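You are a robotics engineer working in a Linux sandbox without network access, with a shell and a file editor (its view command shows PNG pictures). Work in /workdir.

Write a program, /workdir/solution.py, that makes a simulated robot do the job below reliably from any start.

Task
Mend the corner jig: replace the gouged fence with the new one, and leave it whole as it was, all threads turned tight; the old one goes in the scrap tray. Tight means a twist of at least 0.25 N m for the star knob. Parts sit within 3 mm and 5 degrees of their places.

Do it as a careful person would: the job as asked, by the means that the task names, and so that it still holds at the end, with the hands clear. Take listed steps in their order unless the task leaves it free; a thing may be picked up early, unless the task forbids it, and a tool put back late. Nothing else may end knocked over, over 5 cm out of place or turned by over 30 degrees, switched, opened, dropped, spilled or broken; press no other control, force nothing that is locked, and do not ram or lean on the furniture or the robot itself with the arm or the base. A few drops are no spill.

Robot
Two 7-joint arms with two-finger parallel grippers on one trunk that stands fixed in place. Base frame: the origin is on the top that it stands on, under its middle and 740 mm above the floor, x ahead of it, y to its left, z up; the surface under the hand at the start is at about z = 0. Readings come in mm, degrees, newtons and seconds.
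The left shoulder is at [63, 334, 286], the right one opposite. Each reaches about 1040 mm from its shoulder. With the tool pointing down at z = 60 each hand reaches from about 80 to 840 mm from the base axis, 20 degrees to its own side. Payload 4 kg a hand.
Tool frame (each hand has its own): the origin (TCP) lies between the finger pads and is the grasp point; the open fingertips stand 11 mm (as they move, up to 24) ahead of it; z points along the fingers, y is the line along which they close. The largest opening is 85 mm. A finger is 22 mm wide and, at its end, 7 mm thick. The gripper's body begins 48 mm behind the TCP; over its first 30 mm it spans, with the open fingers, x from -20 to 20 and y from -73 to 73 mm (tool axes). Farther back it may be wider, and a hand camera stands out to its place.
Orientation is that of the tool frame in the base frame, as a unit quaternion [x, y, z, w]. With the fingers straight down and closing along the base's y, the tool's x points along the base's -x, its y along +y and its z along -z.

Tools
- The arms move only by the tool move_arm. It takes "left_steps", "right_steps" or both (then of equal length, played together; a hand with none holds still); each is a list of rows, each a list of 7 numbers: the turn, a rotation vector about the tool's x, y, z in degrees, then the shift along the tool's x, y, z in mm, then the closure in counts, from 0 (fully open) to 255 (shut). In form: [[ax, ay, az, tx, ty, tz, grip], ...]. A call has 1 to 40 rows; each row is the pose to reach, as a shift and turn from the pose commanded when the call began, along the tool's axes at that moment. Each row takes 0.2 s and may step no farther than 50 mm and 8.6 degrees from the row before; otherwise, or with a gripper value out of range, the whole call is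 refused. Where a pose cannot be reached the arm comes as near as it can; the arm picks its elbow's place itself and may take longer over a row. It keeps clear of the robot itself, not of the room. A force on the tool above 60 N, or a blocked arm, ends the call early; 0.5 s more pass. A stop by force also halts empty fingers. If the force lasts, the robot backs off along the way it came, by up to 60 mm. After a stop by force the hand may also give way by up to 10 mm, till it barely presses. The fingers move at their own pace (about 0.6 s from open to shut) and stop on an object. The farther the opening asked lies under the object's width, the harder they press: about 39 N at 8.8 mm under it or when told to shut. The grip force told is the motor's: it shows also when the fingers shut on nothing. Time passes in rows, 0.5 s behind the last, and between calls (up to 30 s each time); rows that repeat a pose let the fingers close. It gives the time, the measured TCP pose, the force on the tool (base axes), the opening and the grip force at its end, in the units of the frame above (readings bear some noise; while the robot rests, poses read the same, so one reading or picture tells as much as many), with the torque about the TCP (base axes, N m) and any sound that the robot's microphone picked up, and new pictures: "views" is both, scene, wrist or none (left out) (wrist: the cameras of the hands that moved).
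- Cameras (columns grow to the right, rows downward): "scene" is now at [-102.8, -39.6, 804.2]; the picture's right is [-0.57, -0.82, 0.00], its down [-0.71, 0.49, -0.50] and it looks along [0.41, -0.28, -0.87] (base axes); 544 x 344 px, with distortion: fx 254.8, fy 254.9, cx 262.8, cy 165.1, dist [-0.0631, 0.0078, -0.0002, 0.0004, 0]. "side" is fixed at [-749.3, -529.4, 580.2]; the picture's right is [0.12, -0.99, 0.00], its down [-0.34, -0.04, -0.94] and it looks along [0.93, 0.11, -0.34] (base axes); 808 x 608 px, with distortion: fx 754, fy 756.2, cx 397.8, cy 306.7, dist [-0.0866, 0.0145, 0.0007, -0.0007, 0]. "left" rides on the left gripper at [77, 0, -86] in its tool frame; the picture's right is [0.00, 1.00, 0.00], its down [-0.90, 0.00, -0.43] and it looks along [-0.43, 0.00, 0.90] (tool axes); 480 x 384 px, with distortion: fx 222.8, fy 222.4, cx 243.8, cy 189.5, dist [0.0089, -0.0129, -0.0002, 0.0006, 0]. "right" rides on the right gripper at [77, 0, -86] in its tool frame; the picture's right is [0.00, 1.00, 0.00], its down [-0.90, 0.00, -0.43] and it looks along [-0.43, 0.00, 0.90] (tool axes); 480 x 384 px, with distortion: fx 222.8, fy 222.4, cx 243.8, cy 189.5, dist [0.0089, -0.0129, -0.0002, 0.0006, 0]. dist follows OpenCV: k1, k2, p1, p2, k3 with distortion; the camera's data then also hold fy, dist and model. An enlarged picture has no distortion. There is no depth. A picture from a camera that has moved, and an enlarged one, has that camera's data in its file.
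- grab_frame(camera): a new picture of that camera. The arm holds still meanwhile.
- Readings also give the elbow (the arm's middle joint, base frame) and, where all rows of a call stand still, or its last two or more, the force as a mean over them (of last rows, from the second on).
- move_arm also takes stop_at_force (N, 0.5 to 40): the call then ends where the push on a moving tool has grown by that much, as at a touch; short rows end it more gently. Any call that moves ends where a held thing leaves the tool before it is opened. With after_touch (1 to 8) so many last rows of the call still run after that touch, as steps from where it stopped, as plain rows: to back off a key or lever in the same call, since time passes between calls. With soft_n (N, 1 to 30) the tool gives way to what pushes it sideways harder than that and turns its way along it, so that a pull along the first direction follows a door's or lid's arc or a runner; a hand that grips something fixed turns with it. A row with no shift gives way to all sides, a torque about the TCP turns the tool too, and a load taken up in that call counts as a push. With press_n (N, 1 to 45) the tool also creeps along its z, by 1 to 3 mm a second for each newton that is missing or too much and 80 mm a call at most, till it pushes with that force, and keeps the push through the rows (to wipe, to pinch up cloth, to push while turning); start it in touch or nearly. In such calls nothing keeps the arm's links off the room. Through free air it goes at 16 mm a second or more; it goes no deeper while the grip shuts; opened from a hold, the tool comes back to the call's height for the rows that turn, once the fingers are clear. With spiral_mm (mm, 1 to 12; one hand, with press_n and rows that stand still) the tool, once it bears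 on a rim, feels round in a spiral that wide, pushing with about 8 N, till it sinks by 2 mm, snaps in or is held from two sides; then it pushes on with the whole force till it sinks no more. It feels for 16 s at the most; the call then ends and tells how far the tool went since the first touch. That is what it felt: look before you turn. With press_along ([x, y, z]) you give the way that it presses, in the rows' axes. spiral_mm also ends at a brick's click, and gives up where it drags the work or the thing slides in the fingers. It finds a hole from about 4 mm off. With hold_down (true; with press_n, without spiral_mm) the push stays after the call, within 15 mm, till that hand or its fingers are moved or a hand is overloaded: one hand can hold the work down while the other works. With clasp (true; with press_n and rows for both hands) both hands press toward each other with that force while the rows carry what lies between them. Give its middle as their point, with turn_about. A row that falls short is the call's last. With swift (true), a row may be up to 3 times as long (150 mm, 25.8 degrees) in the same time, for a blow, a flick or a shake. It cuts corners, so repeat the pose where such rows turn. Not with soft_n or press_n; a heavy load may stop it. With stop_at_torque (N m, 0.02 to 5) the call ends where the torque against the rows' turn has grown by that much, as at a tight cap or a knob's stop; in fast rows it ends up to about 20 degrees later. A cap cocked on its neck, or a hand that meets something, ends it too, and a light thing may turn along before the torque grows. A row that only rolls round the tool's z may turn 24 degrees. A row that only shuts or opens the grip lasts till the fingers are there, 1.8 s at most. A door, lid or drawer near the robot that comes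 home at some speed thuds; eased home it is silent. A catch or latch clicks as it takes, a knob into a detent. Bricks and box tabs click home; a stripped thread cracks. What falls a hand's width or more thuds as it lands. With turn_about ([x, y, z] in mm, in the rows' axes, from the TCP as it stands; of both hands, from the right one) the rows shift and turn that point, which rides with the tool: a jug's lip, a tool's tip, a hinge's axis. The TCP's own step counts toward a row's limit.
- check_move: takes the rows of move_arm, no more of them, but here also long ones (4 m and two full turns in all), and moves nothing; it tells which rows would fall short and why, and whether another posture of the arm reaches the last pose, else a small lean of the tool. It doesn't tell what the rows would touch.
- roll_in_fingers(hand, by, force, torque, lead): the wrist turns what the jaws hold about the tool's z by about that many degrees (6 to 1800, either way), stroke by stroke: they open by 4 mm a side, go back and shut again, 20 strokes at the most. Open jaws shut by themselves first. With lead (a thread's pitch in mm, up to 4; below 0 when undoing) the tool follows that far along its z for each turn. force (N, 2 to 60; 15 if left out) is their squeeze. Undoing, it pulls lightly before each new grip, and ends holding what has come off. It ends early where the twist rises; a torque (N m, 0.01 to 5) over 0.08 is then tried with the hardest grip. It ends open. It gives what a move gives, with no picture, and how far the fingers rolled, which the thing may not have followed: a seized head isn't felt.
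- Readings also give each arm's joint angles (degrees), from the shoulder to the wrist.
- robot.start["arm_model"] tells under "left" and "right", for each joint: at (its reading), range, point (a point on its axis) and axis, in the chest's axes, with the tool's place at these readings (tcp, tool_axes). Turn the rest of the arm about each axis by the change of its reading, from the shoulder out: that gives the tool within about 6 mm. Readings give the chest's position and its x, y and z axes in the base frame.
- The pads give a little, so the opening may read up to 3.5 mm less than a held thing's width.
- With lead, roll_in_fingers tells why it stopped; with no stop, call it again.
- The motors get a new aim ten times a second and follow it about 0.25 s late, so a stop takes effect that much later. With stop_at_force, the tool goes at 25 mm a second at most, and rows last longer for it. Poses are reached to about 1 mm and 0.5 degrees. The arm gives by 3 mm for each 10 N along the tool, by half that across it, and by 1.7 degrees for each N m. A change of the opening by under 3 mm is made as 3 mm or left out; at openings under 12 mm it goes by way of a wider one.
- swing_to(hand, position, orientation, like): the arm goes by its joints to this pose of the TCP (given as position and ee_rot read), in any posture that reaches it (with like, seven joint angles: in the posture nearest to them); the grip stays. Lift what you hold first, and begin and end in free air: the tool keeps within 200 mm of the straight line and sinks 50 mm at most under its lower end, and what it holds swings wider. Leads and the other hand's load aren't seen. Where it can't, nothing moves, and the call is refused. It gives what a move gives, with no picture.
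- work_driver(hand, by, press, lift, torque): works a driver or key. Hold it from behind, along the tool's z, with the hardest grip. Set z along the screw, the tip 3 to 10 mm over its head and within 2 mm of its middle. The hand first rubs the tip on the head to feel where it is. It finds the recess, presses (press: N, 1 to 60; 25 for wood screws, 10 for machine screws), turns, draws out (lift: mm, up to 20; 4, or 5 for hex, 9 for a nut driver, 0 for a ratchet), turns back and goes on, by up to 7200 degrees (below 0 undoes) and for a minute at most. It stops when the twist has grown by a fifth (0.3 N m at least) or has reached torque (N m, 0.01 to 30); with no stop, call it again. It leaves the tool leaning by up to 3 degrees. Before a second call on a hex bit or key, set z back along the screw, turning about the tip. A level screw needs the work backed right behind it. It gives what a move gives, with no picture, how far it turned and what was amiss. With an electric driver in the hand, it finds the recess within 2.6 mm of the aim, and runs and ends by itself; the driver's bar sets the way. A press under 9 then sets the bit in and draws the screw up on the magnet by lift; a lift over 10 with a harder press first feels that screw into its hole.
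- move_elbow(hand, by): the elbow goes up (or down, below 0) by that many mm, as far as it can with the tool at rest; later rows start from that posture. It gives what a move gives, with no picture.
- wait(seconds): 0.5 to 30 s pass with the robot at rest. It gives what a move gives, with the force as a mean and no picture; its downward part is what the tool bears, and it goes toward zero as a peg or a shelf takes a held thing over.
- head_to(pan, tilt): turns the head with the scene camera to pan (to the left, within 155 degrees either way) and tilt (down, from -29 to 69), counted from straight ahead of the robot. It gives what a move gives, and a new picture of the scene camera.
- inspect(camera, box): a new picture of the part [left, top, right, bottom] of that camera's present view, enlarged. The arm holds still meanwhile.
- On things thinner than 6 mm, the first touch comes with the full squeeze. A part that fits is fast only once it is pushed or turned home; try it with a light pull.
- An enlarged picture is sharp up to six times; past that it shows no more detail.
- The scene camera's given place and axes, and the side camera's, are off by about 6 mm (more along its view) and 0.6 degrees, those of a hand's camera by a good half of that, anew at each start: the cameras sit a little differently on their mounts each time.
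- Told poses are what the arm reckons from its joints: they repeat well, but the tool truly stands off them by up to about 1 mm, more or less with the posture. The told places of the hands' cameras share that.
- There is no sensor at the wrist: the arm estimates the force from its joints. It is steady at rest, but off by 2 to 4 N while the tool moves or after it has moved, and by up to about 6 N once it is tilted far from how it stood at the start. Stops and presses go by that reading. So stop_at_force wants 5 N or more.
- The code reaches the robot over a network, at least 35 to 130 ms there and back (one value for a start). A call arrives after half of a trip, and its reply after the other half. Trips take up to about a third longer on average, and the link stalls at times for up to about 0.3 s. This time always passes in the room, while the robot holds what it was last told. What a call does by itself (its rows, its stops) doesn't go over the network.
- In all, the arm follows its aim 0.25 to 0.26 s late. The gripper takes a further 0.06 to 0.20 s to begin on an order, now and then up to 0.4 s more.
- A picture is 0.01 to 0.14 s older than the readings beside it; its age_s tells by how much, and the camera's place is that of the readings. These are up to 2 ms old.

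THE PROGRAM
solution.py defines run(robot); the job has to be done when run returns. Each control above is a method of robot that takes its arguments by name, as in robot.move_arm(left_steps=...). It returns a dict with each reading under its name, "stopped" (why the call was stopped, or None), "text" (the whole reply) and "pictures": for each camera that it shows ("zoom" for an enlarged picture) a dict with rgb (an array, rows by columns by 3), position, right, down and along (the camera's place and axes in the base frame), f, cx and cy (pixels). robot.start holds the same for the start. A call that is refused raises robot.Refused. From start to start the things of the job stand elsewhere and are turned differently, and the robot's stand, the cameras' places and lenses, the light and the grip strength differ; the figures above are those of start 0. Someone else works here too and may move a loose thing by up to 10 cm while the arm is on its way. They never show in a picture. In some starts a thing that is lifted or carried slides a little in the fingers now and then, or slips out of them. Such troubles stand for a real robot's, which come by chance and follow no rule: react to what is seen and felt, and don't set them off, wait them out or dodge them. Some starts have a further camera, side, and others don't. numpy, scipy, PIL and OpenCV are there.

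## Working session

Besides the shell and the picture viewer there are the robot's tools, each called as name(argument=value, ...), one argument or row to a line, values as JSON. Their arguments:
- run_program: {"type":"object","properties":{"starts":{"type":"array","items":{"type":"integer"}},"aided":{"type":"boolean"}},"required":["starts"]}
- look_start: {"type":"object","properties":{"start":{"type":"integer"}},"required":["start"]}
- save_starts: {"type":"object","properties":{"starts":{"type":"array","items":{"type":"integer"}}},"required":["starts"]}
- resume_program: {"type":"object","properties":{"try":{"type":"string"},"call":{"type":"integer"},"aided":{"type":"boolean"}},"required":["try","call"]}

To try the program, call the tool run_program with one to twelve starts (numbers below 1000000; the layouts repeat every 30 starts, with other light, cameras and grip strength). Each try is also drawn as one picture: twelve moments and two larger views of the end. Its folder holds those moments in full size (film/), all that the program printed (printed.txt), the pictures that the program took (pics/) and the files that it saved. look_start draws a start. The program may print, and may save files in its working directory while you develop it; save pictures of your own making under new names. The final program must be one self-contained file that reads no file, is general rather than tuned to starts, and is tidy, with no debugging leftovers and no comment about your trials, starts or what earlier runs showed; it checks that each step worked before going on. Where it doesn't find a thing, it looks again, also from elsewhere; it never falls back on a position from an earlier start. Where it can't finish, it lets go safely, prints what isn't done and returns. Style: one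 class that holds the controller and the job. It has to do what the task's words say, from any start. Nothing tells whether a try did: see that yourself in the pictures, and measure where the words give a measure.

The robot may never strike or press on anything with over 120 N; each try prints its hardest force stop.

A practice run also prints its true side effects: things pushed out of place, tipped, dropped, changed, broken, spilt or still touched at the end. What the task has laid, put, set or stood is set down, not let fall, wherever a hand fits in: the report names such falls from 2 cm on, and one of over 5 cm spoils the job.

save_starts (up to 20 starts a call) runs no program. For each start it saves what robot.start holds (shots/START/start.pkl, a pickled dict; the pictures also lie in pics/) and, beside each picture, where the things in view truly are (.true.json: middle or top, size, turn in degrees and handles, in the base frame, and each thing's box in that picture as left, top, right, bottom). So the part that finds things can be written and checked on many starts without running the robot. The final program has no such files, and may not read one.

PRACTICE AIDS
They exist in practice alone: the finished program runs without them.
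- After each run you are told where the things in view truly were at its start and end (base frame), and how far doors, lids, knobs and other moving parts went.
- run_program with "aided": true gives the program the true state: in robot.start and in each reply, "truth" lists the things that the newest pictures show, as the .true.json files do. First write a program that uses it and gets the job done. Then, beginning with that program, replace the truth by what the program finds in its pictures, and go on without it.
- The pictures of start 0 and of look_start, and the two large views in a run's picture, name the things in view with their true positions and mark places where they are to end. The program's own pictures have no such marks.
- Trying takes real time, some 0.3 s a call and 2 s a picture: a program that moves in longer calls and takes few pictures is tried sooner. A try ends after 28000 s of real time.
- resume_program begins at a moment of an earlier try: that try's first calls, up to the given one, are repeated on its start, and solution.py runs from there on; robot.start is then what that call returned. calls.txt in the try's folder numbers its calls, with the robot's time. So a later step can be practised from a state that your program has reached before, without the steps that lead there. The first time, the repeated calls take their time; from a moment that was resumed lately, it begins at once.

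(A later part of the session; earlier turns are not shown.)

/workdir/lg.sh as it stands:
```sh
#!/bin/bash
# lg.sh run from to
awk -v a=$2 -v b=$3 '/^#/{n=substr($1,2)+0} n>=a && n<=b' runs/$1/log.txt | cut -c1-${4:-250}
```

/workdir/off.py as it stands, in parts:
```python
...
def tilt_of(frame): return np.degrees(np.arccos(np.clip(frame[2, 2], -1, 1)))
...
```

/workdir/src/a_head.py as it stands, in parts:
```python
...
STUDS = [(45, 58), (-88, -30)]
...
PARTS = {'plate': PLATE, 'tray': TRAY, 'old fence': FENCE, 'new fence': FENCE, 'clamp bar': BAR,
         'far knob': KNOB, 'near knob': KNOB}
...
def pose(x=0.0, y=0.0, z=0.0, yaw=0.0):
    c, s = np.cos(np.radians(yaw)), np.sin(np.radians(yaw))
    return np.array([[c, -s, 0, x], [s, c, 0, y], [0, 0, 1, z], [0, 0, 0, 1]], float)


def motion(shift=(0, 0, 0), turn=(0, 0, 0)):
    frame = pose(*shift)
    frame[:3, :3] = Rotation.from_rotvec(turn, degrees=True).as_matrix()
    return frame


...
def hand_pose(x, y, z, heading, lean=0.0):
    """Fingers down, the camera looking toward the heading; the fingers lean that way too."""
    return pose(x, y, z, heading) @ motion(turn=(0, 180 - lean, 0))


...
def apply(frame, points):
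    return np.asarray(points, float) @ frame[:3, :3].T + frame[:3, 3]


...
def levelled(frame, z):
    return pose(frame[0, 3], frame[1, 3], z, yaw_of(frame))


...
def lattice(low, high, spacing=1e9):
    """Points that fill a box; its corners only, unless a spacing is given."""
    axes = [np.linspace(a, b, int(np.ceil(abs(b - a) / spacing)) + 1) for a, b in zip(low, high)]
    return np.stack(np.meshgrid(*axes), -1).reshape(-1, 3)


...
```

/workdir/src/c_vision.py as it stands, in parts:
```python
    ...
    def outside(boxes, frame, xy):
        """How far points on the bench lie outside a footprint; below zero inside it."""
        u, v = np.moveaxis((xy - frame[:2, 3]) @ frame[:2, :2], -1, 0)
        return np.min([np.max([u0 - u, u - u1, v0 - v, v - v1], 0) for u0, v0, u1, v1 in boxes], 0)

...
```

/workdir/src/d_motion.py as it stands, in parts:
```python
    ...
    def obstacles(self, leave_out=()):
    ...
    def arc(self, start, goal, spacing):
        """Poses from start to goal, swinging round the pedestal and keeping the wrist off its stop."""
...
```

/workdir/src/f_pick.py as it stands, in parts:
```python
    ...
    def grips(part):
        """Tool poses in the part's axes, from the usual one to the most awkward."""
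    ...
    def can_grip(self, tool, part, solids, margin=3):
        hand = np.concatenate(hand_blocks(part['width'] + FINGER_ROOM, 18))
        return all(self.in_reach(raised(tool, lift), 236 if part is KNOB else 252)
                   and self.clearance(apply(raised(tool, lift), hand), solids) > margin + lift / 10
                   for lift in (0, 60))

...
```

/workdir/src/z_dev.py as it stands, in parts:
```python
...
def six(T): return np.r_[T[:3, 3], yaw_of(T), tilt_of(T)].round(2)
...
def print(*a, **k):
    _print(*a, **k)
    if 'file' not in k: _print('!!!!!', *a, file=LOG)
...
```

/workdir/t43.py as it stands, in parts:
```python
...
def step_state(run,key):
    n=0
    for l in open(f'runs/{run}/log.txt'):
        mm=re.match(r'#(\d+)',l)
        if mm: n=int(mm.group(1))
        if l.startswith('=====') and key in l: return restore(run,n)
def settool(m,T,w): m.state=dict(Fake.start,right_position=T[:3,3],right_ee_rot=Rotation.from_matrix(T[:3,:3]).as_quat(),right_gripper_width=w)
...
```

View /workdir/runs/025_start2/film.png

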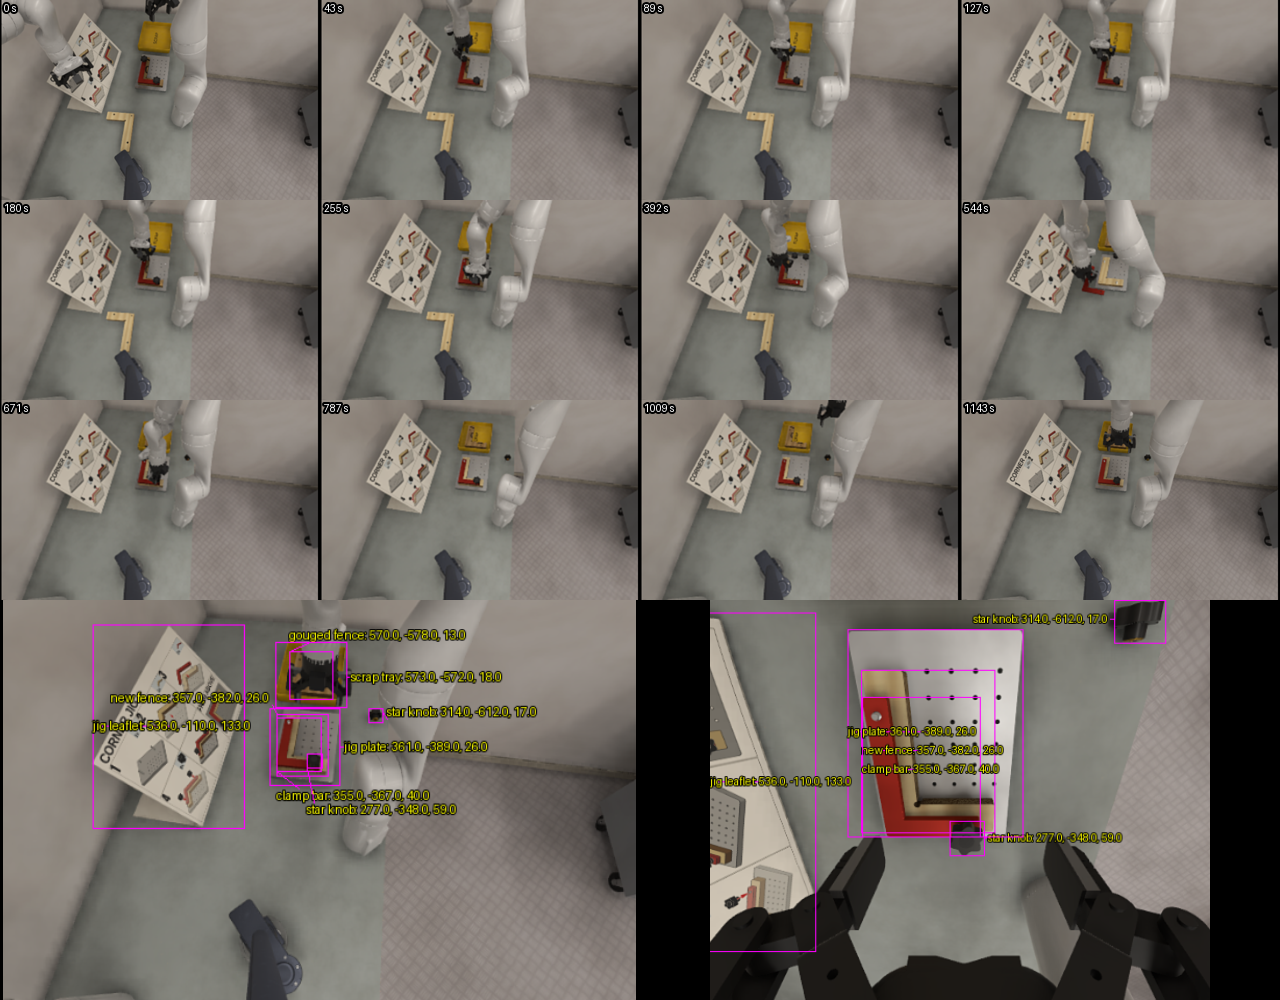

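```bash
cd /workdir && for s in 15 22; do echo "== $s"; n=$(grep -n "DROP clamp" runs/025_start$s/log.txt | tail -1 | cut -d: -f1); sed -n "$n,$((n+42))p" runs/025_start$s/log.txt | cut -c1-260; done
```

```text
== 15
DROP clamp bar 3 7
#248 t387 move 7x [  0.4  -0.2  -4.5 -82.7 -65.4  -0.7 147. ]  -> [ 360.1 -216.7  102.3] h140.0 l0.3 F [-1.0, 0.0, -0.7] w 36.5 J [ 23  21   4 127 -57] 
      TRUTH clamp bar [(357.0, -310.0, 15.0, -42.0, 7)]
!!!!! the clamp bar was dropped on purpose; trying again
#249 t388 move 1x [ -0.    0.   -0.   -0.   -0.1 -12.7 147. ]  -> [ 360.5 -216.2  115. ] h140.0 l0.4 F [-0.2, 1.0, -0.5] w 36.5 J [ 24  19   4 126 -57] 
#250 t389 move 1x [0. 0. 0. 0. 0. 0. 0.]  -> [ 360.7 -216.2  115.1] h140.0 l0.4 F [-0.1, 1.0, -0.5] w 85.3 J [ 24  19   4 126 -57] 
#251 t390 move 5x [ -0.4  -0.   -7.9  -5.6  27.6 -75.1   0. ]  -> [ 338.3 -234.6  190.6] h148.0 l0.1 F [0.0, -0.4, -0.1] w 85.3 J [ 22   7   3 123 -50] 
#252 grab_frame
#253 t394 move 16x [  -0.1    0.1 -100.     8.1    6.5    0.6    0. ]  -> [ 341.5 -243.7  190.1] h-111.8 l0.2 F [-1.2, -0.1, 0.2] w 85.3 J [ 10   8  -8 123  49] 
#254 grab_frame
   spot clamp bar centre [ 355.84 -312.98    5.  ] [-40.   0.] share 0.88 
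   spot clamp bar centre [ 355.84 -309.98    9.  ] [-40.   0.] share 0.91 
   spot clamp bar centre [ 358.84 -309.98   22.  ] [-40.   0.] share 0.93 
   spot clamp bar centre [ 360.7  -309.43   40.  ] [-45.   0.] share 0.74 
   spot clamp bar centre [ 363.7  -309.43   50.  ] [-45.   0.] share 0.59 
   spot clamp bar centre [ 363.7  -309.43   57.  ] [-45.   0.] share 0.50 
   confirm clamp bar centre [ 357.46 -311.47   22.  ] [-41.75   0.  ] share 0.80 
#255 t401 move 1x [0. 0. 0. 0. 0. 0. 0.]  -> [ 341.5 -243.7  190.1] h-111.8 l0.2 F [-1.3, -0.2, 0.2] w 85.3 J [ 10   8  -8 123  49] 
#256 t404 move 12x [  0.1   0.2 -70.  -21.3  78.1  86.9   0. ]  -> [ 406.5 -293.   102.9] h-41.9 l0.5 F [-0.3, 0.2, 0.0] w 85.3 J [ -9  25 -19 121 119] 
#257 grab_frame
   confirm clamp bar centre [ 357.08 -311.57   22.  ] [-41.94   0.  ] share 0.67 
#258 t405 move 3x [  0.3  -0.4  -0.  -14.8  -0.5  29.3 138. ]  -> [ 417.1 -303.8   73. ] h-41.9 l0.3 F [-0.8, -0.6, 0.0] w 38.9 J [ -8  30 -16 121 118] 
#259 t406 move 1x [  0.   0.   0.   0.   0.   0. 138.]  -> [ 417.  -303.7   73.2] h-41.9 l0.1 F [-0.8, -0.7, 0.0] w 38.9 J [ -8  30 -16 121 118] 
#260 grab_frame
   confirm clamp bar centre [ 360.86 -315.23   22.  ] [-42.47   0.  ] share 0.53 
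!!!!! the clamp bar has been moved; trying again
#261 t407 move 3x [ -0.    0.   -0.   -0.   -0.1 -41.8 138. ]  -> [ 416.5 -303.2  115.7] h-41.9 l0.1 F [-0.5, 1.6, -0.5] w 38.9 J [-11  25 -20 118 121] 
#262 t409 move 1x [0. 0. 0. 0. 0. 0. 0.]  -> [ 416.6 -303.2  115.3] h-41.9 l0.1 F [-0.5, 1.7, -0.6] w 84.7 J [-11  25 -20 118 121] 
#263 t413 move 20x [  0.    0.2 138.4  46.4 -19.4 -57.5   0. ]  -> [ 369.8 -286.5  172.3] h179.5 l0.2 F [-0.4, 0.0, -1.5] w 84.7 J [ 16  11   9 122  -6] 
#264 t415 move 7x [  0.1  -0.2  41.4 -15.   -3.7 -17.7   0. ]  -> [ 354.6 -282.3  190.4] h138.2 l0.2 F [-0.3, 0.5, -0.6] w 84.7 J [ 22   8  14 122 -48] 
#265 grab_frame
#266 t419 move 16x [  0.2   0.1 -99.9   8.6   7.    0.4   0. ]  -> [ 356.2 -293.4  190. ] h-121.7 l0.3 F [-1.2, 0.5, 0.0] w 84.7 J [  9   8   3 122  52] 
#267 grab_frame
   spot clamp bar centre [ 352.84 -309.98    5.  ] [-40.   0.] share 0.88 
   spot clamp bar centre [ 352.84 -309.98    9.  ] [-40.   0.] share 0.92 
   spot clamp bar centre [ 355.84 -309.98   22.  ] [-40.   0.] share 0.92 
   spot clamp bar centre [ 360.7  -315.43   40.  ] [-45.   0.] share 0.74 
   spot clamp bar centre [ 363.7  -315.43   50.  ] [-45.   0.] share 0.59 
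   spot clamp bar centre [ 366.7  -318.43   57.  ] [-45.   0.] share 0.49 
   confirm clamp bar centre [ 356.84 -311.17   15.25] [-41.91   7.67] share 0.93 
#268 t426 move 1x [0. 0. 0. 0. 0. 0. 0.]  -> [ 356.2 -293.4  190. ] h-121.8 l0.3 F [-1.2, 0.6, 0.0] w 84.7 J [  9   8   3 122  52] 
#269 t429 move 13x [ -2.8  -3.9 -79.9  34.6  -4.3  88.4   0. ]  -> [ 370.8 -261.7  102.1] h-41.9 l4.2 F [0.5, 0.5, -0.1] w 84.7 J [  8  21  -9 129 109] 
#270 grab_frame
== 22
DROP clamp bar 6 7
#369 t573 move 7x [ -0.1   0.1   5.1  71.9  78.4   0.1 147. ]  -> [ 444.2 -389.1  101.4] h135.3 l0.3 F [0.9, 1.8, -1.2] w 36.5 J [  1  28  13 115 -26] 
      TRUTH clamp bar [(430.0, -384.0, 15.0, -44.0, 7)]
!!!!! the clamp bar was dropped on purpose; trying again
#370 t574 move 1x [  0.   -0.    0.   -0.    0.  -13.6 147. ]  -> [ 444.8 -389.2  114.8] h135.2 l0.1 F [-0.5, 0.8, -2.8] w 36.5 J [  1  26  14 114 -27] 
#371 t575 move 1x [0. 0. 0. 0. 0. 0. 0.]  -> [ 444.7 -389.2  114.4] h135.2 l0.1 F [-0.7, 0.3, -2.5] w 85.1 J [  1  26  14 114 -27] 
#372 t576 move 5x [  0.1  -0.1  17.4  -5.5  24.9 -75.6   0. ]  -> [ 422.6 -402.7  189.6] h117.7 l0.2 F [1.1, -0.2, -3.5] w 85.1 J [  5  17  21 111 -43] 
#373 grab_frame
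#374 t580 move 16x [  -0.1   -0.2 -100.1    8.7    6.3   -0.4    0. ]  -> [ 420.7 -413.2  190. ] h-142.0 l0.2 F [0.7, 1.5, -2.6] w 85.1 J [-13  17   0 110  52] 
#375 grab_frame
   spot clamp bar centre [ 426.7  -378.43    5.  ] [-45.   0.] share 0.93 
   spot clamp bar centre [ 426.7  -378.43    9.  ] [-45.   0.] share 0.95 
   spot clamp bar centre [ 429.7  -384.43   22.  ] [-45.   0.] share 0.96 
   spot clamp bar centre [ 435.7  -390.43   40.  ] [-45.   0.] share 0.74 
   spot clamp bar centre [ 438.7  -396.43   50.  ] [-45.   0.] share 0.58 
   spot clamp bar centre [ 441.7  -399.43   57.  ] [-45.   0.] share 0.48 
   confirm clamp bar centre [ 430.59 -383.61   15.05] [-43.45   6.99] share 0.93 
#376 t587 move 1x [0. 0. 0. 0. 0. 0. 0.]  -> [ 420.7 -413.1  190.2] h-142.1 l0.2 F [0.7, 1.4, -2.4] w 85.1 J [-13  16   0 110  52] 
#377 t590 move 13x [  4.5  -5.9  81.3  69.2 -41.9  91.8   0. ]  -> [ 450. -338.   99.] h136.4 l6.9 F [-0.5, 0.7, -1.1] w 85.1 J [  6  31  15 109 -25] 
#378 grab_frame
   confirm clamp bar centre [ 430.83 -383.5    15.03] [-43.43   6.99] share 0.94 
#379 t595 move 20x [ -14.5    1.1 -137.8   -1.7   -0.5   21.9  138. ]  -> [ 446.9 -334.1   77.3] h-84.9 l5.4 F [0.3, 1.4, -2.3] w 38.8 J [ -8  32 -16 116  69] 
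#380 t597 move 7x [ -3.5   0.3 -41.3   0.9  -0.7   6.2 138. ]  -> [ 446.2 -334.1   70.9] h-43.5 l5.0 F [-1.1, 1.0, -1.1] w 38.8 J [-17  33 -26 119 101] 
#381 t598 move 1x [  0.   0.   0.   0.   0.   0. 138.]  -> [ 446.3 -334.1   71.1] h-43.6 l5.0 F [-1.3, 0.9, -1.3] w 38.8 J [-17  33 -26 119 101] 
#382 grab_frame
   confirm clamp bar centre [ 430.81 -383.93   15.  ] [-43.43   6.99] share 0.81 
#383 t600 move 2x [  0.2  -0.   -0.2   2.9   0.2  29.9 138. ] {'stop_at_force': 10} -> [ 446.4 -334.3   52.5] h-43.6 l5.0 F [-1.7, 0.1, 1.2] w 38.8 J [-15  35 -24 120  99] stopped in row 2 (right hand): the force on the tool changed by as muc stopped in row 2 
!!!!! the clamp bar could not be reached, the fingers met something; trying again
#384 t601 move 4x [ -0.   -0.    0.   -5.5  -0.2 -62.3 138. ]  -> [ 446.3 -333.8  115. ] h-43.6 l5.1 F [-2.1, -0.1, -1.6] w 38.8 J [-21  28 -32 117 106] 
#385 t603 move 1x [0. 0. 0. 0. 0. 0. 0.]  -> [ 446.4 -333.9  114.7] h-43.6 l5.0 F [-2.1, 0.0, -1.4] w 85.1 J [-21  28 -32 117 106] 
#386 t608 move 20x [  7.6   1.9 135.8  -2.9 -18.3 -53.7   0. ]  -> [ 433.4 -345.8  168.9] h-179.7 l1.6 F [-0.2, 0.5, -1.2] w 85.1 J [ -3  20  -1 110   2] 
#387 t610 move 9x [  0.9   1.4  54.4  -7.1   4.6 -20.9   0. ]  -> [ 426.4 -350.6  189.8] h126.3 l0.1 F [-0.4, 2.0, -2.5] w 85.1 J [  5  16  11 111 -46] 
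#388 grab_frame
#389 t614 move 16x [ -0.1   0.1 -99.7   8.3   6.4  -0.2   0. ]  -> [ 426.1 -360.7  190.3] h-133.9 l0.2 F [0.6, 2.0, -0.7] w 85.1 J [-12  17  -9 111  48] 
#390 grab_frame
   spot clamp bar centre [ 426.7  -381.43    5.  ] [-45.   0.] share 0.92 
   spot clamp bar centre [ 426.7  -381.43    9.  ] [-45.   0.] share 0.94 
   spot clamp bar centre [ 429.7  -384.43   22.  ] [-45.   0.] share 0.94 
   spot clamp bar centre [ 435.7  -387.43   40.  ] [-45.   0.] share 0.74 
   spot clamp bar centre [ 438.7  -390.43   50.  ] [-45.   0.] share 0.58 
   spot clamp bar centre [ 441.7  -390.43   57.  ] [-45.   0.] share 0.47 
   confirm clamp bar centre [ 430.74 -383.86   15.16] [-43.48   7.13] share 0.92 
#391 t620 move 1x [0. 0. 0. 0. 0. 0. 0.]  -> [ 426.1 -360.7  190.2] h-133.9 l0.2 F [0.4, 1.6, -0.7] w 85.1 J [-12  17  -9 111  48] 
```

```bash
cd /workdir && cat mont.py t21.py t30.py t32.py t43.py off.py | head -150
```

```text
import sys,cv2,numpy as np
def montage(files,cols,scale=1.0,out='v/m.png',labels=None):
    ims=[cv2.imread(f) if isinstance(f,str) else f for f in files]
    h=max(i.shape[0] for i in ims); w=max(i.shape[1] for i in ims)
    h=int(h*scale);w=int(w*scale)
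    rows=(len(ims)+cols-1)//cols
    M=np.zeros((rows*h,cols*w,3),np.uint8)
    for k,i in enumerate(ims):
        i=cv2.resize(i,None,fx=scale,fy=scale,interpolation=cv2.INTER_AREA if scale<1 else cv2.INTER_CUBIC)[:h,:w].copy()
        lab=labels[k] if labels else (files[k] if isinstance(files[k],str) else str(k))
        cv2.putText(i,str(lab)[-40:],(3,14),0,0.45,(0,255,255),1)
        M[k//cols*h:k//cols*h+i.shape[0],k%cols*w:k%cols*w+i.shape[1]]=i
    cv2.imwrite(out,M)
if __name__=='__main__':
    montage(sys.argv[4:],int(sys.argv[2]),float(sys.argv[3]),sys.argv[1])
from t20 import *
import re
def pic_of(run,call):
    calls=[int(l.split()[0]) for l in open(f'runs/{run}/calls.txt') if 'grab' in l]
    fs=[f for f in sorted(glob.glob(f'runs/{run}/pics/*_right.png')) if not f.endswith('000_right.png')]
    return fs[len(fs)-len(calls)+calls.index(call)]
def width_at(run,call):
    w=85
    for l in open(f'runs/{run}/log.txt'):
        mm=re.match(r'#(\d+) .* w ([\d.]+) ',l)
        if mm and int(mm.group(1))<=call: w=float(mm.group(2))
    return w
def state_before(run,call):
    return restore(run,max(n for n in [int(f[-7:-4]) for f in glob.glob(f'runs/{run}/state_*.pkl')] if n<call))
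def view_at(m,run,call): return getview(m,pic_of(run,call),width_at(run,call))
if __name__=='__main__':
    ims=[]
    for run,call in [('013_start0',161),('013_start0',163),('013_start10',143),('013_start11',154)]:
        m=state_before(run,call); v=view_at(m,run,call)
        h,p=m.grid_marks(v,m.at['plate']); print(len(h), m.fit_grid([v],m.at['plate']) is not None)
        im=draw(m,v,[(GRID,m.at['plate'])],2,p); im[cv2.resize(v['clear'],None,fx=2,fy=2)<0.5]//=2
        ims.append(im)
    montage(ims,2,0.8,'v/m.png')
from t21 import *
def crop(m,v,P,marks=None,pts=None,half=45,scale=5):
    c=m.project(v,np.array([P]))[0]; x,y=int(c[0])-half,int(c[1])-half
    im=cv2.copyMakeBorder(np.uint8(v['rgb'][...,::-1]),100,100,100,100,0)[y+100:y+100+2*half,x+100:x+100+2*half]
    im=np.uint8(255*(im/255.)**0.7)
    im=cv2.resize(im,None,fx=scale,fy=scale,interpolation=cv2.INTER_CUBIC)
    for arr,col in((pts,(0,255,0)),(marks,(0,0,255))):
        if arr is not None:
            for u,w in arr:
                if abs(u)<3000: cv2.circle(im,(int((u-x+.5)*scale),int((w-y+.5)*scale)),1,col,-1)
    return im
if __name__=='__main__':
    ims=[]
    for run,call,name in [('017_start1',138,'near knob'),('017_start7',135,'near knob'),('017_start13',133,'near knob'),('017_start8',131,'near knob'),('017_start8',134,'near knob'),('017_start13',459,'far knob'),('017_start13',468,'far knob'),('017_start13',479,'far knob')]:
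        m=state_before(run,call); v=view_at(m,run,call); m.held=None
        if call<400:
            m.track_plate(v); T=m.seat(name)
        else: T=m.tool()@inv(hand_pose(0,0,37,0))
        pts,px,ac,sh=m.edge_marks(v,KNOB,T,2.5); print(len(pts),sh)
        ims.append(crop(m,v,apply(T,(0,0,22)),px,m.project(v,apply(T,rim_points(KNOB)[0]))))
    montage(ims,4,1,'v/m.png')
from t30 import *
def truth_at(run,call,key):
    out=None;n=0
    for l in open(f'runs/{run}/log.txt'):
        mm=re.match(r'#(\d+)',l)
        if mm: n=int(mm.group(1))
        if n>call: break
        if 'TRUTH '+key in l: out=eval(l.split(key)[1])
    return out
def from_truth(part,t):
    b=np.concatenate(blocks(part)); return pose(*t[:3],t[3])@pose(*(-(b.min(0)+b.max(0))/2))
if __name__=='__main__':
  for run,call in [('017_start0',272),('017_start0',270),('017_start4',270),('017_start6',269),('017_start8',332),('017_start9',284),('017_start7',313),('017_start13',578)]:
    m=state_before(run,call); v=view_at(m,run,call); m.held=None
    F=from_truth(FENCE,truth_at(run,call,'gouged fence')[0]); Tr=from_truth(TRAY,truth_at(run,call+8,'scrap tray')[0])
    def vals(P):
        px=m.project(v,P); ok=m.sample(v['clear'],px[None])[0]>.99
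        c=m.sample(v['chroma'],px[None])[0][ok]-m.bench_tone; return np.percentile(c[:,0],[10,50,90]).round(2),np.percentile(c[:,1],[10,50,90]).round(2)
    P=np.r_[lattice((-95,35,18),(80,65,18),5),lattice((-95,-60,18),(-65,60,18),5)]
    print(run,'wood',*vals(apply(F,P)),'floor',*vals(apply(F,lattice((0,-60,0),(80,0,0),5))),'rim',*vals(apply(Tr,rim_points(TRAY)[0]*(.975,.97,1))), end=' ')
    for half in [(122.5,100),(121.5,99),(121,98.5)]:
        a,b=half; TR=dict(TRAY,outline=[(-a,-b),(a,-b),(a,b),(-a,b)])
        f,s=m.fit_outline([v],TR,Tr,LOOSE); print(f'z{f[2,3]:.1f} s{s:.2f}',end=' ')
    print()
from t32 import *
s=open('old/src_021/d_motion.py').read(); a=s.index("    def route(self, goal):"); b=s.index("    def travel(self, goal):")
exec('class O(JigMender):\n'+s[a:b]); oldroute=O.route
def step_state(run,key):
    n=0
    for l in open(f'runs/{run}/log.txt'):
        mm=re.match(r'#(\d+)',l)
        if mm: n=int(mm.group(1))
        if l.startswith('=====') and key in l: return restore(run,n)
def settool(m,T,w): m.state=dict(Fake.start,right_position=T[:3,3],right_ee_rot=Rotation.from_matrix(T[:3,:3]).as_quat(),right_gripper_width=w)
if __name__=='__main__':
  rng=np.random.default_rng(1); R=[]
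  for d in sorted(glob.glob('runs/021_*')):
    m=step_state(d[5:],'fit the new'); m.held='new fence'; m.opening=0
    room=ndimage.distance_transform_edt(m.bench)*3
    for k in range(8):
        m.in_hand=inv(hand_pose(*FENCE['grip'],180*(k%2)))
        over=levelled(m.seat('new fence'),OVER_STUDS)@inv(m.in_hand); solids=m.obstacles()
        for _ in range(5000):
            P=pose(rng.uniform(100,600),rng.uniform(-400,150),0,rng.uniform(0,360)); T=P@inv(m.in_hand)
            body=apply(P,np.concatenate(blocks(FENCE,12)))
            if m.in_reach(T,262) and m.can_grip(T,FENCE,solids,6) and m.clearance(body,solids)>10 and T[1,3]-T[0,3]>-700: break
        a,b=over,raised(T,44)
        if k%4>1: a,b=b,a
        settool(m,a,40); out=[]
        for f in (oldroute,JigMender.route):
            t=time.time()
            try: w=f(m,b); w=[a]+w; r=(len(w),max(x[2,3] for x in w),sum(norm(x[:3,3]-y[:3,3]) for x,y in zip(w,w[1:])))
            except InterruptedError: r=(0,0,0)
            out.append((*r,time.time()-t))
        R.append(out)
        if max(o[3] for o in out)>1: print(d[5:],k,np.round(out,1).tolist(),flush=True)
  R=np.array(R); print('fail',(R[:,:,0]==0).sum(0),'of',len(R),R.mean(0))
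"""offline harness"""
import glob, json, pickle, time, sys
src=''.join(open(f).read() for f in sorted(glob.glob('/workdir/src/[a-y]_*.py')))
exec(compile(src,'core','exec'))
from geo import load
from mont import montage
np.set_printoptions(suppress=True,linewidth=200,precision=2)
MOUNT=np.eye(4); MOUNT[:3,3]=(77,0,-86); a=np.arcsin(0.4305); MOUNT[:3,:3]=np.c_[(0,1,0),(-np.cos(a),0,-np.sin(a)),(-np.sin(a),0,np.cos(a))]
class Fake:
    start=dict(left_position=[190,230,610],left_ee_rot=[0,1,0,0],right_position=[400,-400,300],right_ee_rot=[0,1,0,0],right_gripper_width=85.3,pictures=dict(right=dict(position=(np.array([[-1,0,0,400],[0,1,0,-400],[0,0,-1,300],[0,0,0,1.]])@MOUNT)[:3,3],**dict(zip(('right','down','along'),(np.diag([-1,1,-1.])@MOUNT[:3,:3]).T)))))
    def grab_frame(s,camera): return dict(pictures=dict(right=s.pic))
JigMender.note=lambda *a:None
def new(): return JigMender(Fake())
def getview(m,f,w=85.3):
    p=load(f); m.robot.pic=p
    E=np.eye(4); E[:3,3]=p['position']; E[:3,:3]=np.c_[p['right'],p['down'],p['along']]
    T=E@inv(MOUNT); m.state=dict(Fake.start,right_position=T[:3,3],right_ee_rot=Rotation.from_matrix(T[:3,:3]).as_quat(),right_gripper_width=w)
    return m.capture()
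def tilt_of(frame): return np.degrees(np.arccos(np.clip(frame[2, 2], -1, 1)))
def six(T): return np.r_[T[:3,3],yaw_of(T),tilt_of(T)].round(2)
def draw(m,view,items,scale=2,marks=None):
    im=cv2.resize(np.uint8(view['rgb'][...,::-1]),None,fx=scale,fy=scale,interpolation=cv2.INTER_CUBIC)
    for part,T in items:
        P=apply(T,rim_points(part)[0] if isinstance(part,dict) else part)
        for u,v in m.project(view,P):
            if abs(u)<2000: cv2.circle(im,(int((u+.5)*scale),int((v+.5)*scale)),1 if not isinstance(part,dict) else 0,(0,255,0),-1)
    if marks is not None:
        for u,v in marks: cv2.circle(im,(int((u+.5)*scale),int((v+.5)*scale)),1,(255,0,0),-1)
    return im
```

```bash
cd /workdir && python3 mont.py v/m.png 2 0.7 runs/025_start22/fit_378_confirm.jpg runs/025_start22/fit_382_confirm.jpg runs/025_start15/fit_267_confirm.jpg runs/025_start15/fit_270_confirm.jpg; ./lg.sh 025_start15 270 280 330; grep -h "TRUTH jig plate" runs/025_start22/log.txt runs/025_start15/log.txt | uniq | head -30
```

```text
#270 grab_frame
   confirm clamp bar centre [ 356.55 -310.37   15.35] [-41.98   7.67] share 0.84 
#271 t431 move 3x [ -0.3  -0.1   0.1   2.9   1.   30.2 138. ]  -> [ 370.9 -260.3   71.2] h-42.0 l4.2 F [-0.7, 1.4, -0.9] w 39.7 J [ 10  25  -7 131 106] 
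#272 t432 move 1x [  0.   0.   0.   0.   0.   0. 138.]  -> [ 370.9 -260.3   71.2] h-42.0 l4.3 F [-0.7, 1.3, -0.9] w 39.7 J [ 10  25  -7 131 106] 
#273 grab_frame
   confirm clamp bar centre [ 356.47 -310.34   15.36] [-41.91   7.67] share 0.81 
#274 t434 move 2x [  0.3   0.   -0.    2.1  -0.4  29.3 138. ] {'stop_at_force': 10} -> [ 371.  -260.5   52. ] h-42.0 l4.2 F [0.1, 1.7, 0.2] w 39.7 J [ 12  28  -5 132 104] stopped in row 2 (right hand): the force on the tool changed by as muc stopped in row 2 (right hand)=the force on the tool changed by as much as was asked; the
!!!!! the clamp bar could not be reached, the fingers met something; trying again
#275 t435 move 4x [ -0.    0.   -0.   -4.7   0.2 -62.8 138. ]  -> [ 371.  -260.1  115.6] h-42.0 l4.3 F [0.8, 0.4, -2.1] w 39.7 J [  7  19 -11 128 109] 
#276 t436 move 1x [0. 0. 0. 0. 0. 0. 0.]  -> [ 370.9 -260.3  114.7] h-42.0 l4.3 F [0.5, 0.3, -1.7] w 84.7 J [  7  19 -11 128 109] 
#277 t441 move 20x [  6.4   1.6 137.6  -2.4 -20.8 -57.9   0. ]  -> [ 355.4 -274.5  173. ] h-179.9 l1.3 F [0.1, 0.6, 1.4] w 84.7 J [ 23  11  15 123  -6] 
#278 t443 move 7x [  0.5   1.2  41.1  -4.9   3.9 -16.9   0. ]  -> [ 351.3 -278.5  190.3] h139.1 l0.4 F [0.4, 0.2, 0.2] w 84.7 J [ 28   7  20 123 -47] 
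#279 grab_frame
#280 t447 move 16x [  0.3  -0.3 -99.9   7.8   7.2   0.3   0. ]  -> [ 352.7 -289.3  189.8] h-121.0 l0.1 F [-1.0, 0.4, -0.5] w 84.7 J [ 19   7  13 123  54] 
      TRUTH jig plate [(432.0, -459.0, 26.0, -45.0, 0)]
      TRUTH jig plate [(432.0, -460.0, 26.0, -45.0, 0)]
      TRUTH jig plate [(432.0, -459.0, 26.0, -45.0, 0)]
      TRUTH jig plate [(361.0, -388.0, 26.0, -45.0, 0)]
      TRUTH jig plate [(361.0, -389.0, 26.0, -45.0, 0)]
      TRUTH jig plate [(361.0, -390.0, 26.0, -45.0, 0)]
      TRUTH jig plate [(361.0, -389.0, 26.0, -45.0, 0)]
      TRUTH jig plate [(361.0, -390.0, 26.0, -45.0, 0)]
      TRUTH jig plate [(361.0, -389.0, 26.0, -45.0, 0)]
      TRUTH jig plate [(361.0, -390.0, 26.0, -45.0, 0)]
      TRUTH jig plate [(361.0, -389.0, 26.0, -45.0, 0)]
      TRUTH jig plate [(361.0, -390.0, 26.0, -45.0, 0)]
      TRUTH jig plate [(361.0, -389.0, 26.0, -45.0, 0)]
      TRUTH jig plate [(361.0, -390.0, 26.0, -45.0, 0)]
```

View /workdir/v/m.png

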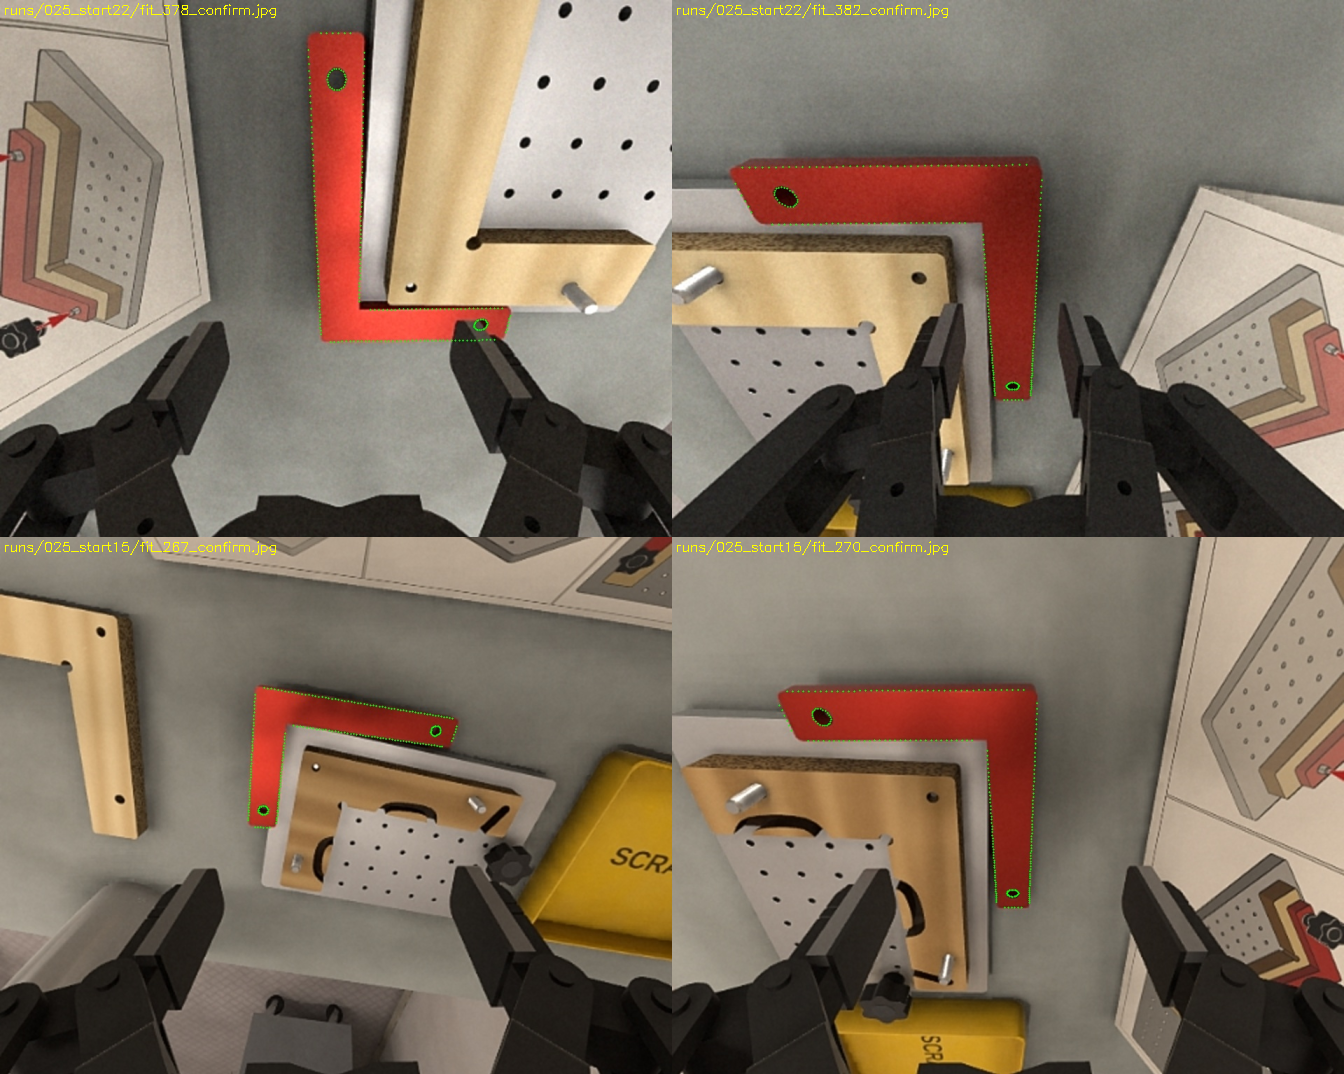

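```bash
cd /workdir && cat t20.py | head -30; cat t45.py; ls runs | tail -50 | tr '\n' ' '; grep -h -B1 -A1 "slipped out" runs/02[124]_*/log.txt | cut -c1-200
```

```text
from lay import *
def restore(run,n):
    m=new(); m.__dict__.update(pickle.load(open(f'runs/{run}/state_{n:03d}.pkl','rb'))); m.bench=np.load(f'runs/{run}/bench.npy'); return m
if __name__=='__main__':
    m=restore('013_start9',89)
    for n,T in m.at.items(): print(n,six(T))
    print(six(m.leaflet))
    part=FENCE; solids=m.obstacles(leave_out=['new fence'])
    hand=np.concatenate(hand_blocks(part['width']+20,18))
    for c,g in m.grips(part):
        t=m.at['new fence']@g
        if m.in_reach(t):
            print(round(c),six(g),'wrist',[norm(wrist_of(raised(t,l))).round() for l in (0,60)],'tw',twist_of(t).round(),[ (round(m.clearance(apply(raised(t,l),hand),solids),1),int(np.argmin([m.clearance(apply(raised(t,l),hand),[s]) for s in solids]))) for l in (0,60)])
from t43 import *
seed=int(sys.argv[1]); rng=np.random.default_rng(seed); N=int(sys.argv[2])
runs={}
for d in sorted(glob.glob('runs/018_*')+glob.glob('runs/02[12]_*')): runs[int(d.split('start')[1])%30]=d[5:]
def go(m,T,w,log):
    a=m.tool()
    for k in range(3):
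        try: way=m.route(T); break
        except InterruptedError:
            log.append('noway')
    else: raise RuntimeError('no way')
    settool(m,T,w); return max(x[2,3] for x in way)
for lay,run in sorted(runs.items())[seed%2::2]:
  for k in range(N):
    m=step_state(run,'fit the new'); m.lost=None; name='new fence'; F0=m.at[name]
    m.bench=ndimage.median_filter(m.bench|(m.outside(FENCE['boxes'],F0,m.map_xy)<20),5)
    settool(m,m.at['tray']@hand_pose(-30,0,160,180),85.3); m.opening=85.3
    solids=m.obstacles(leave_out=[name]); c=np.array([-7.5,2.5,0]); body=np.concatenate(blocks(FENCE,8))
    for _ in range(200):
        r=rng.uniform(40,100) if k else 0; a=rng.uniform(0,7)
        F=pose(r*np.cos(a),r*np.sin(a))@F0@pose(*c,rng.uniform(-30,30) if k else 0)@pose(*-c)
        if m.clearance(apply(F,body),solids)>4 or not k: break
    m.at[name]=F; log=[]; t=time.time()
    try:
        for n in range(3):
            grip=m.choose_grip(name,0); G=m.at[name]@grip
            go(m,raised(G,60),55,log); m.opening=55; go(m,raised(G,30),55,log); settool(m,raised(G,44),40); m.hold(name,grip); m.opening=0
            if m.held_as_usual(): break
            P=m.free_place(name); z=go(m,raised(P@grip,44),40,log); log.append(f'relay {P[:2,3]} z{z:.0f}')
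            m.held=None; m.at[name]=P@pose(*rng.normal(0,1,2),0,rng.normal(0,.5)); m.opening=85.3; settool(m,m.tool(),85.3)
        z=go(m,levelled(m.seat(name),OVER_STUDS)@grip,40,log); log.append(f'z{z:.0f}')
        ok='ok' if m.held_as_usual() else 'LOOP'
    except RuntimeError as e: ok=f'FAIL {e}'
    print(run,k,six(F@pose(*c))[[0,1,3]].round(),ok,log,f'{time.time()-t:.0f}s',flush=True)
021_start18 021_start19 021_start2 021_start20 021_start21 021_start22 021_start23 021_start5 022_start23 022_start24 022_start25 022_start26 022_start27 022_start28 022_start29 022_start31 022_start32 022_start36 022_start39 022_start9 023_start1 023_start13 023_start17 023_start22 023_start3 023_start8 024_start43 024_start46 024_start53 024_start54 024_start60 024_start61 024_start64 024_start66 024_start67 024_start68 024_start69 024_start71 025_start10 025_start12 025_start15 025_start17 025_start19 025_start2 025_start20 025_start21 025_start22 025_start29 025_start3 025_start5       TRUTH clamp bar [(356.0, -363.0, 53.0, -45.0, 10)]
!!!!! the clamp bar slipped out of the fingers; trying again
#249 t385 move 1x [  0.   -0.   -0.    0.    0.1 -12.6 255. ]  -> [ 372.9 -317.3  102.5] h135.8 l0.3 F [2.1, -1.4, -0.9] w 0.0 J [  7  21   6 128 -43] stopped in row 1 (right hand): the held thing lef
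--
      TRUTH gouged fence [(357.0, -382.0, 26.0, -45.0, 0)]
!!!!! the old fence slipped out of the fingers; trying again
#262 t407 move 3x [ -0.   -0.   -0.    0.1  -0.1 -43.  255. ]  -> [ 371.5 -328.9  115.1] h134.8 l0.3 F [0.4, 2.3, -1.3] w 0.0 J [  7  18   9 128 -40] 
--
      TRUTH new fence [(352.0, -383.0, 68.0, -43.0, 16)]
!!!!! the new fence slipped out of the fingers; trying again
#314 t490 move 1x [ -0.    0.   -0.   -0.    0.  -11.9 255. ]  -> [ 370.5 -330.   114.9] h135.1 l0.3 F [2.0, 1.8, -0.4] w 0.0 J [ 14  19  18 128 -34] 
--
      TRUTH new fence [(182.0, -164.0, 9.0, -90.0, 0)]
!!!!! the new fence slipped out of the fingers; trying again
#307 t486 move 1x [  0.    0.   -0.   -0.1   0.1 -11.9 255. ]  -> [ 232.2 -136.7  115.1] h89.8 l0.5 F [0.6, -1.3, -1.5] w 0.0 J [  70   14   27  137 -123] 
--
      TRUTH new fence [(178.0, -166.0, 9.0, -88.0, 0)]
!!!!! the new fence slipped out of the fingers; trying again
#325 t519 move 1x [  0.    0.   -0.    0.   -0.1 -12.2 255. ]  -> [ 230.9 -137.3  114.9] h90.6 l0.4 F [0.9, -1.8, -1.0] w 0.0 J [  80   15   38  137 -119] 
--
      TRUTH gouged fence [(428.0, -452.0, 26.0, -45.0, 0)]
!!!!! the old fence slipped out of the fingers; trying again
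#267 t416 move 2x [ -0.    0.   -0.    0.1  -0.1 -32.9 255. ]  -> [ 441.9 -398.5  114.7] h134.6 l0.2 F [0.1, -0.5, -0.6] w 0.0 J [ -2  26  11 114 -28] 
--
      TRUTH new fence [(194.0, -173.0, 9.0, -67.0, 0)]
!!!!! the new fence slipped out of the fingers; trying again
#301 t476 move 3x [ -0.   -0.   -0.   -0.1   0.1 -47.6 255. ]  -> [ 226.3 -128.2  115. ] h113.4 l0.1 F [-0.6, -0.5, -1.2] w 0.0 J [  62   14   15  136 -109] 
--
      TRUTH clamp bar [(426.0, -438.0, 52.0, -46.0, 7)]
!!!!! the clamp bar slipped out of the fingers; trying again
#346 t548 move 1x [  0.    0.   -0.    0.   -0.  -11.9 255. ]  -> [ 443.8 -390.7  115.5] h135.3 l0.1 F [0.4, -0.2, -1.6] w 0.0 J [  3  26  16 114 -25] 
--
      TRUTH gouged fence [(428.0, -444.0, 65.0, -43.0, 19)]
!!!!! the old fence slipped out of the fingers; trying again
#268 t425 move 1x [ -0.   -0.    0.   -0.    0.  -11.7 255. ]  -> [ 439.9 -398.7  115.7] h136.0 l0.1 F [1.2, -0.2, -2.0] w 0.0 J [ -3  26  10 114 -27] 
```

```bash
cd /workdir && cat > t48.py <<'E'
# resting poses of dropped parts; how often is there a free grip?
from t43 import *
from scipy.optimize import linprog
def height(m,xy,skip):
    h=np.zeros(len(xy))
    for n,T in m.at.items():
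        if n in skip: continue
        p=PARTS[n]; d=m.outside(p['boxes'],T,xy)
        if n=='tray': h=np.maximum(h,np.where(d<-3,4,np.where(d<0,35,0)))
        else: h=np.maximum(h,np.where(d<0,T[2,3]+p['height'],0))
    for s in apply(m.at['plate'],[(u,v,0) for u,v in STUDS]): h=np.maximum(h,np.where(norm(xy-s[:2],axis=1)<3,52,0))
    return h
def rest(m,name,T,skip):
    part=PARTS[name]; P=np.concatenate([lattice((a,b,0),(c,d,0),2) for a,b,c,d in part['boxes']]); P=np.unique(P.round(),axis=0); com=P.mean(0)
    h=height(m,apply(T,P)[:,:2],skip); A=np.c_[P[:,:2]-com[:2],np.ones(len(P))]
    a,b,c=linprog([0,0,1],A_ub=-A,b_ub=-h,bounds=[(None,None)]*3).x
    n=np.array([-a,-b,1]); n/=norm(n); ax=np.cross((0,0,1),n); ang=np.degrees(np.arcsin(norm(ax)))
    return T@motion((com[0],com[1],c),ax/(norm(ax)+1e-9)*ang)@pose(*-com)
runs={}
for d in sorted(glob.glob('runs/02[124]_*')): runs[int(d.split('start')[1])%30]=d[5:]
def cases(N,seed):
    rng=np.random.default_rng(seed)
    for lay,run in sorted(runs.items()):
      for name,key,nxt in (('clamp bar','take off the clamp','scrap the'),('old fence','scrap the','fit the new'),('new fence','fit the new','put back')):
        for k in range(N):
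            m=step_state(run,key); m2=step_state(run,nxt); m.lost=None; m.held=None
            a,b=m.at[name],m2.at[name]; g=hand_pose(*PARTS[name]['grip'],180)
            settool(m,a@g,85.3); fr=m.arc(a@g,b@g,5); T=fr[int(rng.uniform(0,1)*len(fr))]@inv(g)
            T=levelled(T,0)@pose(*rng.normal(0,8,2),0,rng.normal(0,4))
            m.at[name]=rest(m,name,T,[name])
            yield run,name,m
if __name__=='__main__':
    import collections
    C=collections.defaultdict(collections.Counter)
    for run,name,m in cases(int(sys.argv[1]),int(sys.argv[2])):
        part=PARTS[name]; solids=m.obstacles(leave_out=[name]); res='none'
        if tilt_of(m.at[name])>25: C[name]['steep']+=1; continue
        for margin in (3,0,-3):
            if any(m.can_grip(m.at[name]@g,part,solids,margin) for g in m.grips(part)): res=margin; break
        C[name][res]+=1
        if res in('none',-3): print(run,name,res,six(inv(m.at['plate'])@m.at[name]),flush=True)
    print(dict(C))
E
timeout 560 python3 t48.py 2 1
```

```text
022_start32 old fence -3 [248.96   9.21  19.32  -1.26  10.16]
024_start68 old fence none [258.76   5.78  11.11   9.86  17.  ]
024_start69 old fence none [262.76   7.68   4.     1.1    0.  ]
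021_start20 clamp bar none [-29.26  30.87  17.     2.12   0.  ]
021_start20 clamp bar none [-30.81  34.49  17.     0.87   0.  ]
024_start53 old fence -3 [263.6   21.45  18.8   -3.7    9.41]
022_start27 old fence -3 [254.29  22.69  18.64  -0.53   9.72]
{'clamp bar': Counter({3: 45, 0: 5, 'none': 2}), 'old fence': Counter({3: 41, 0: 5, -3: 3, 'none': 2, 'steep': 1}), 'new fence': Counter({3: 52})}
```

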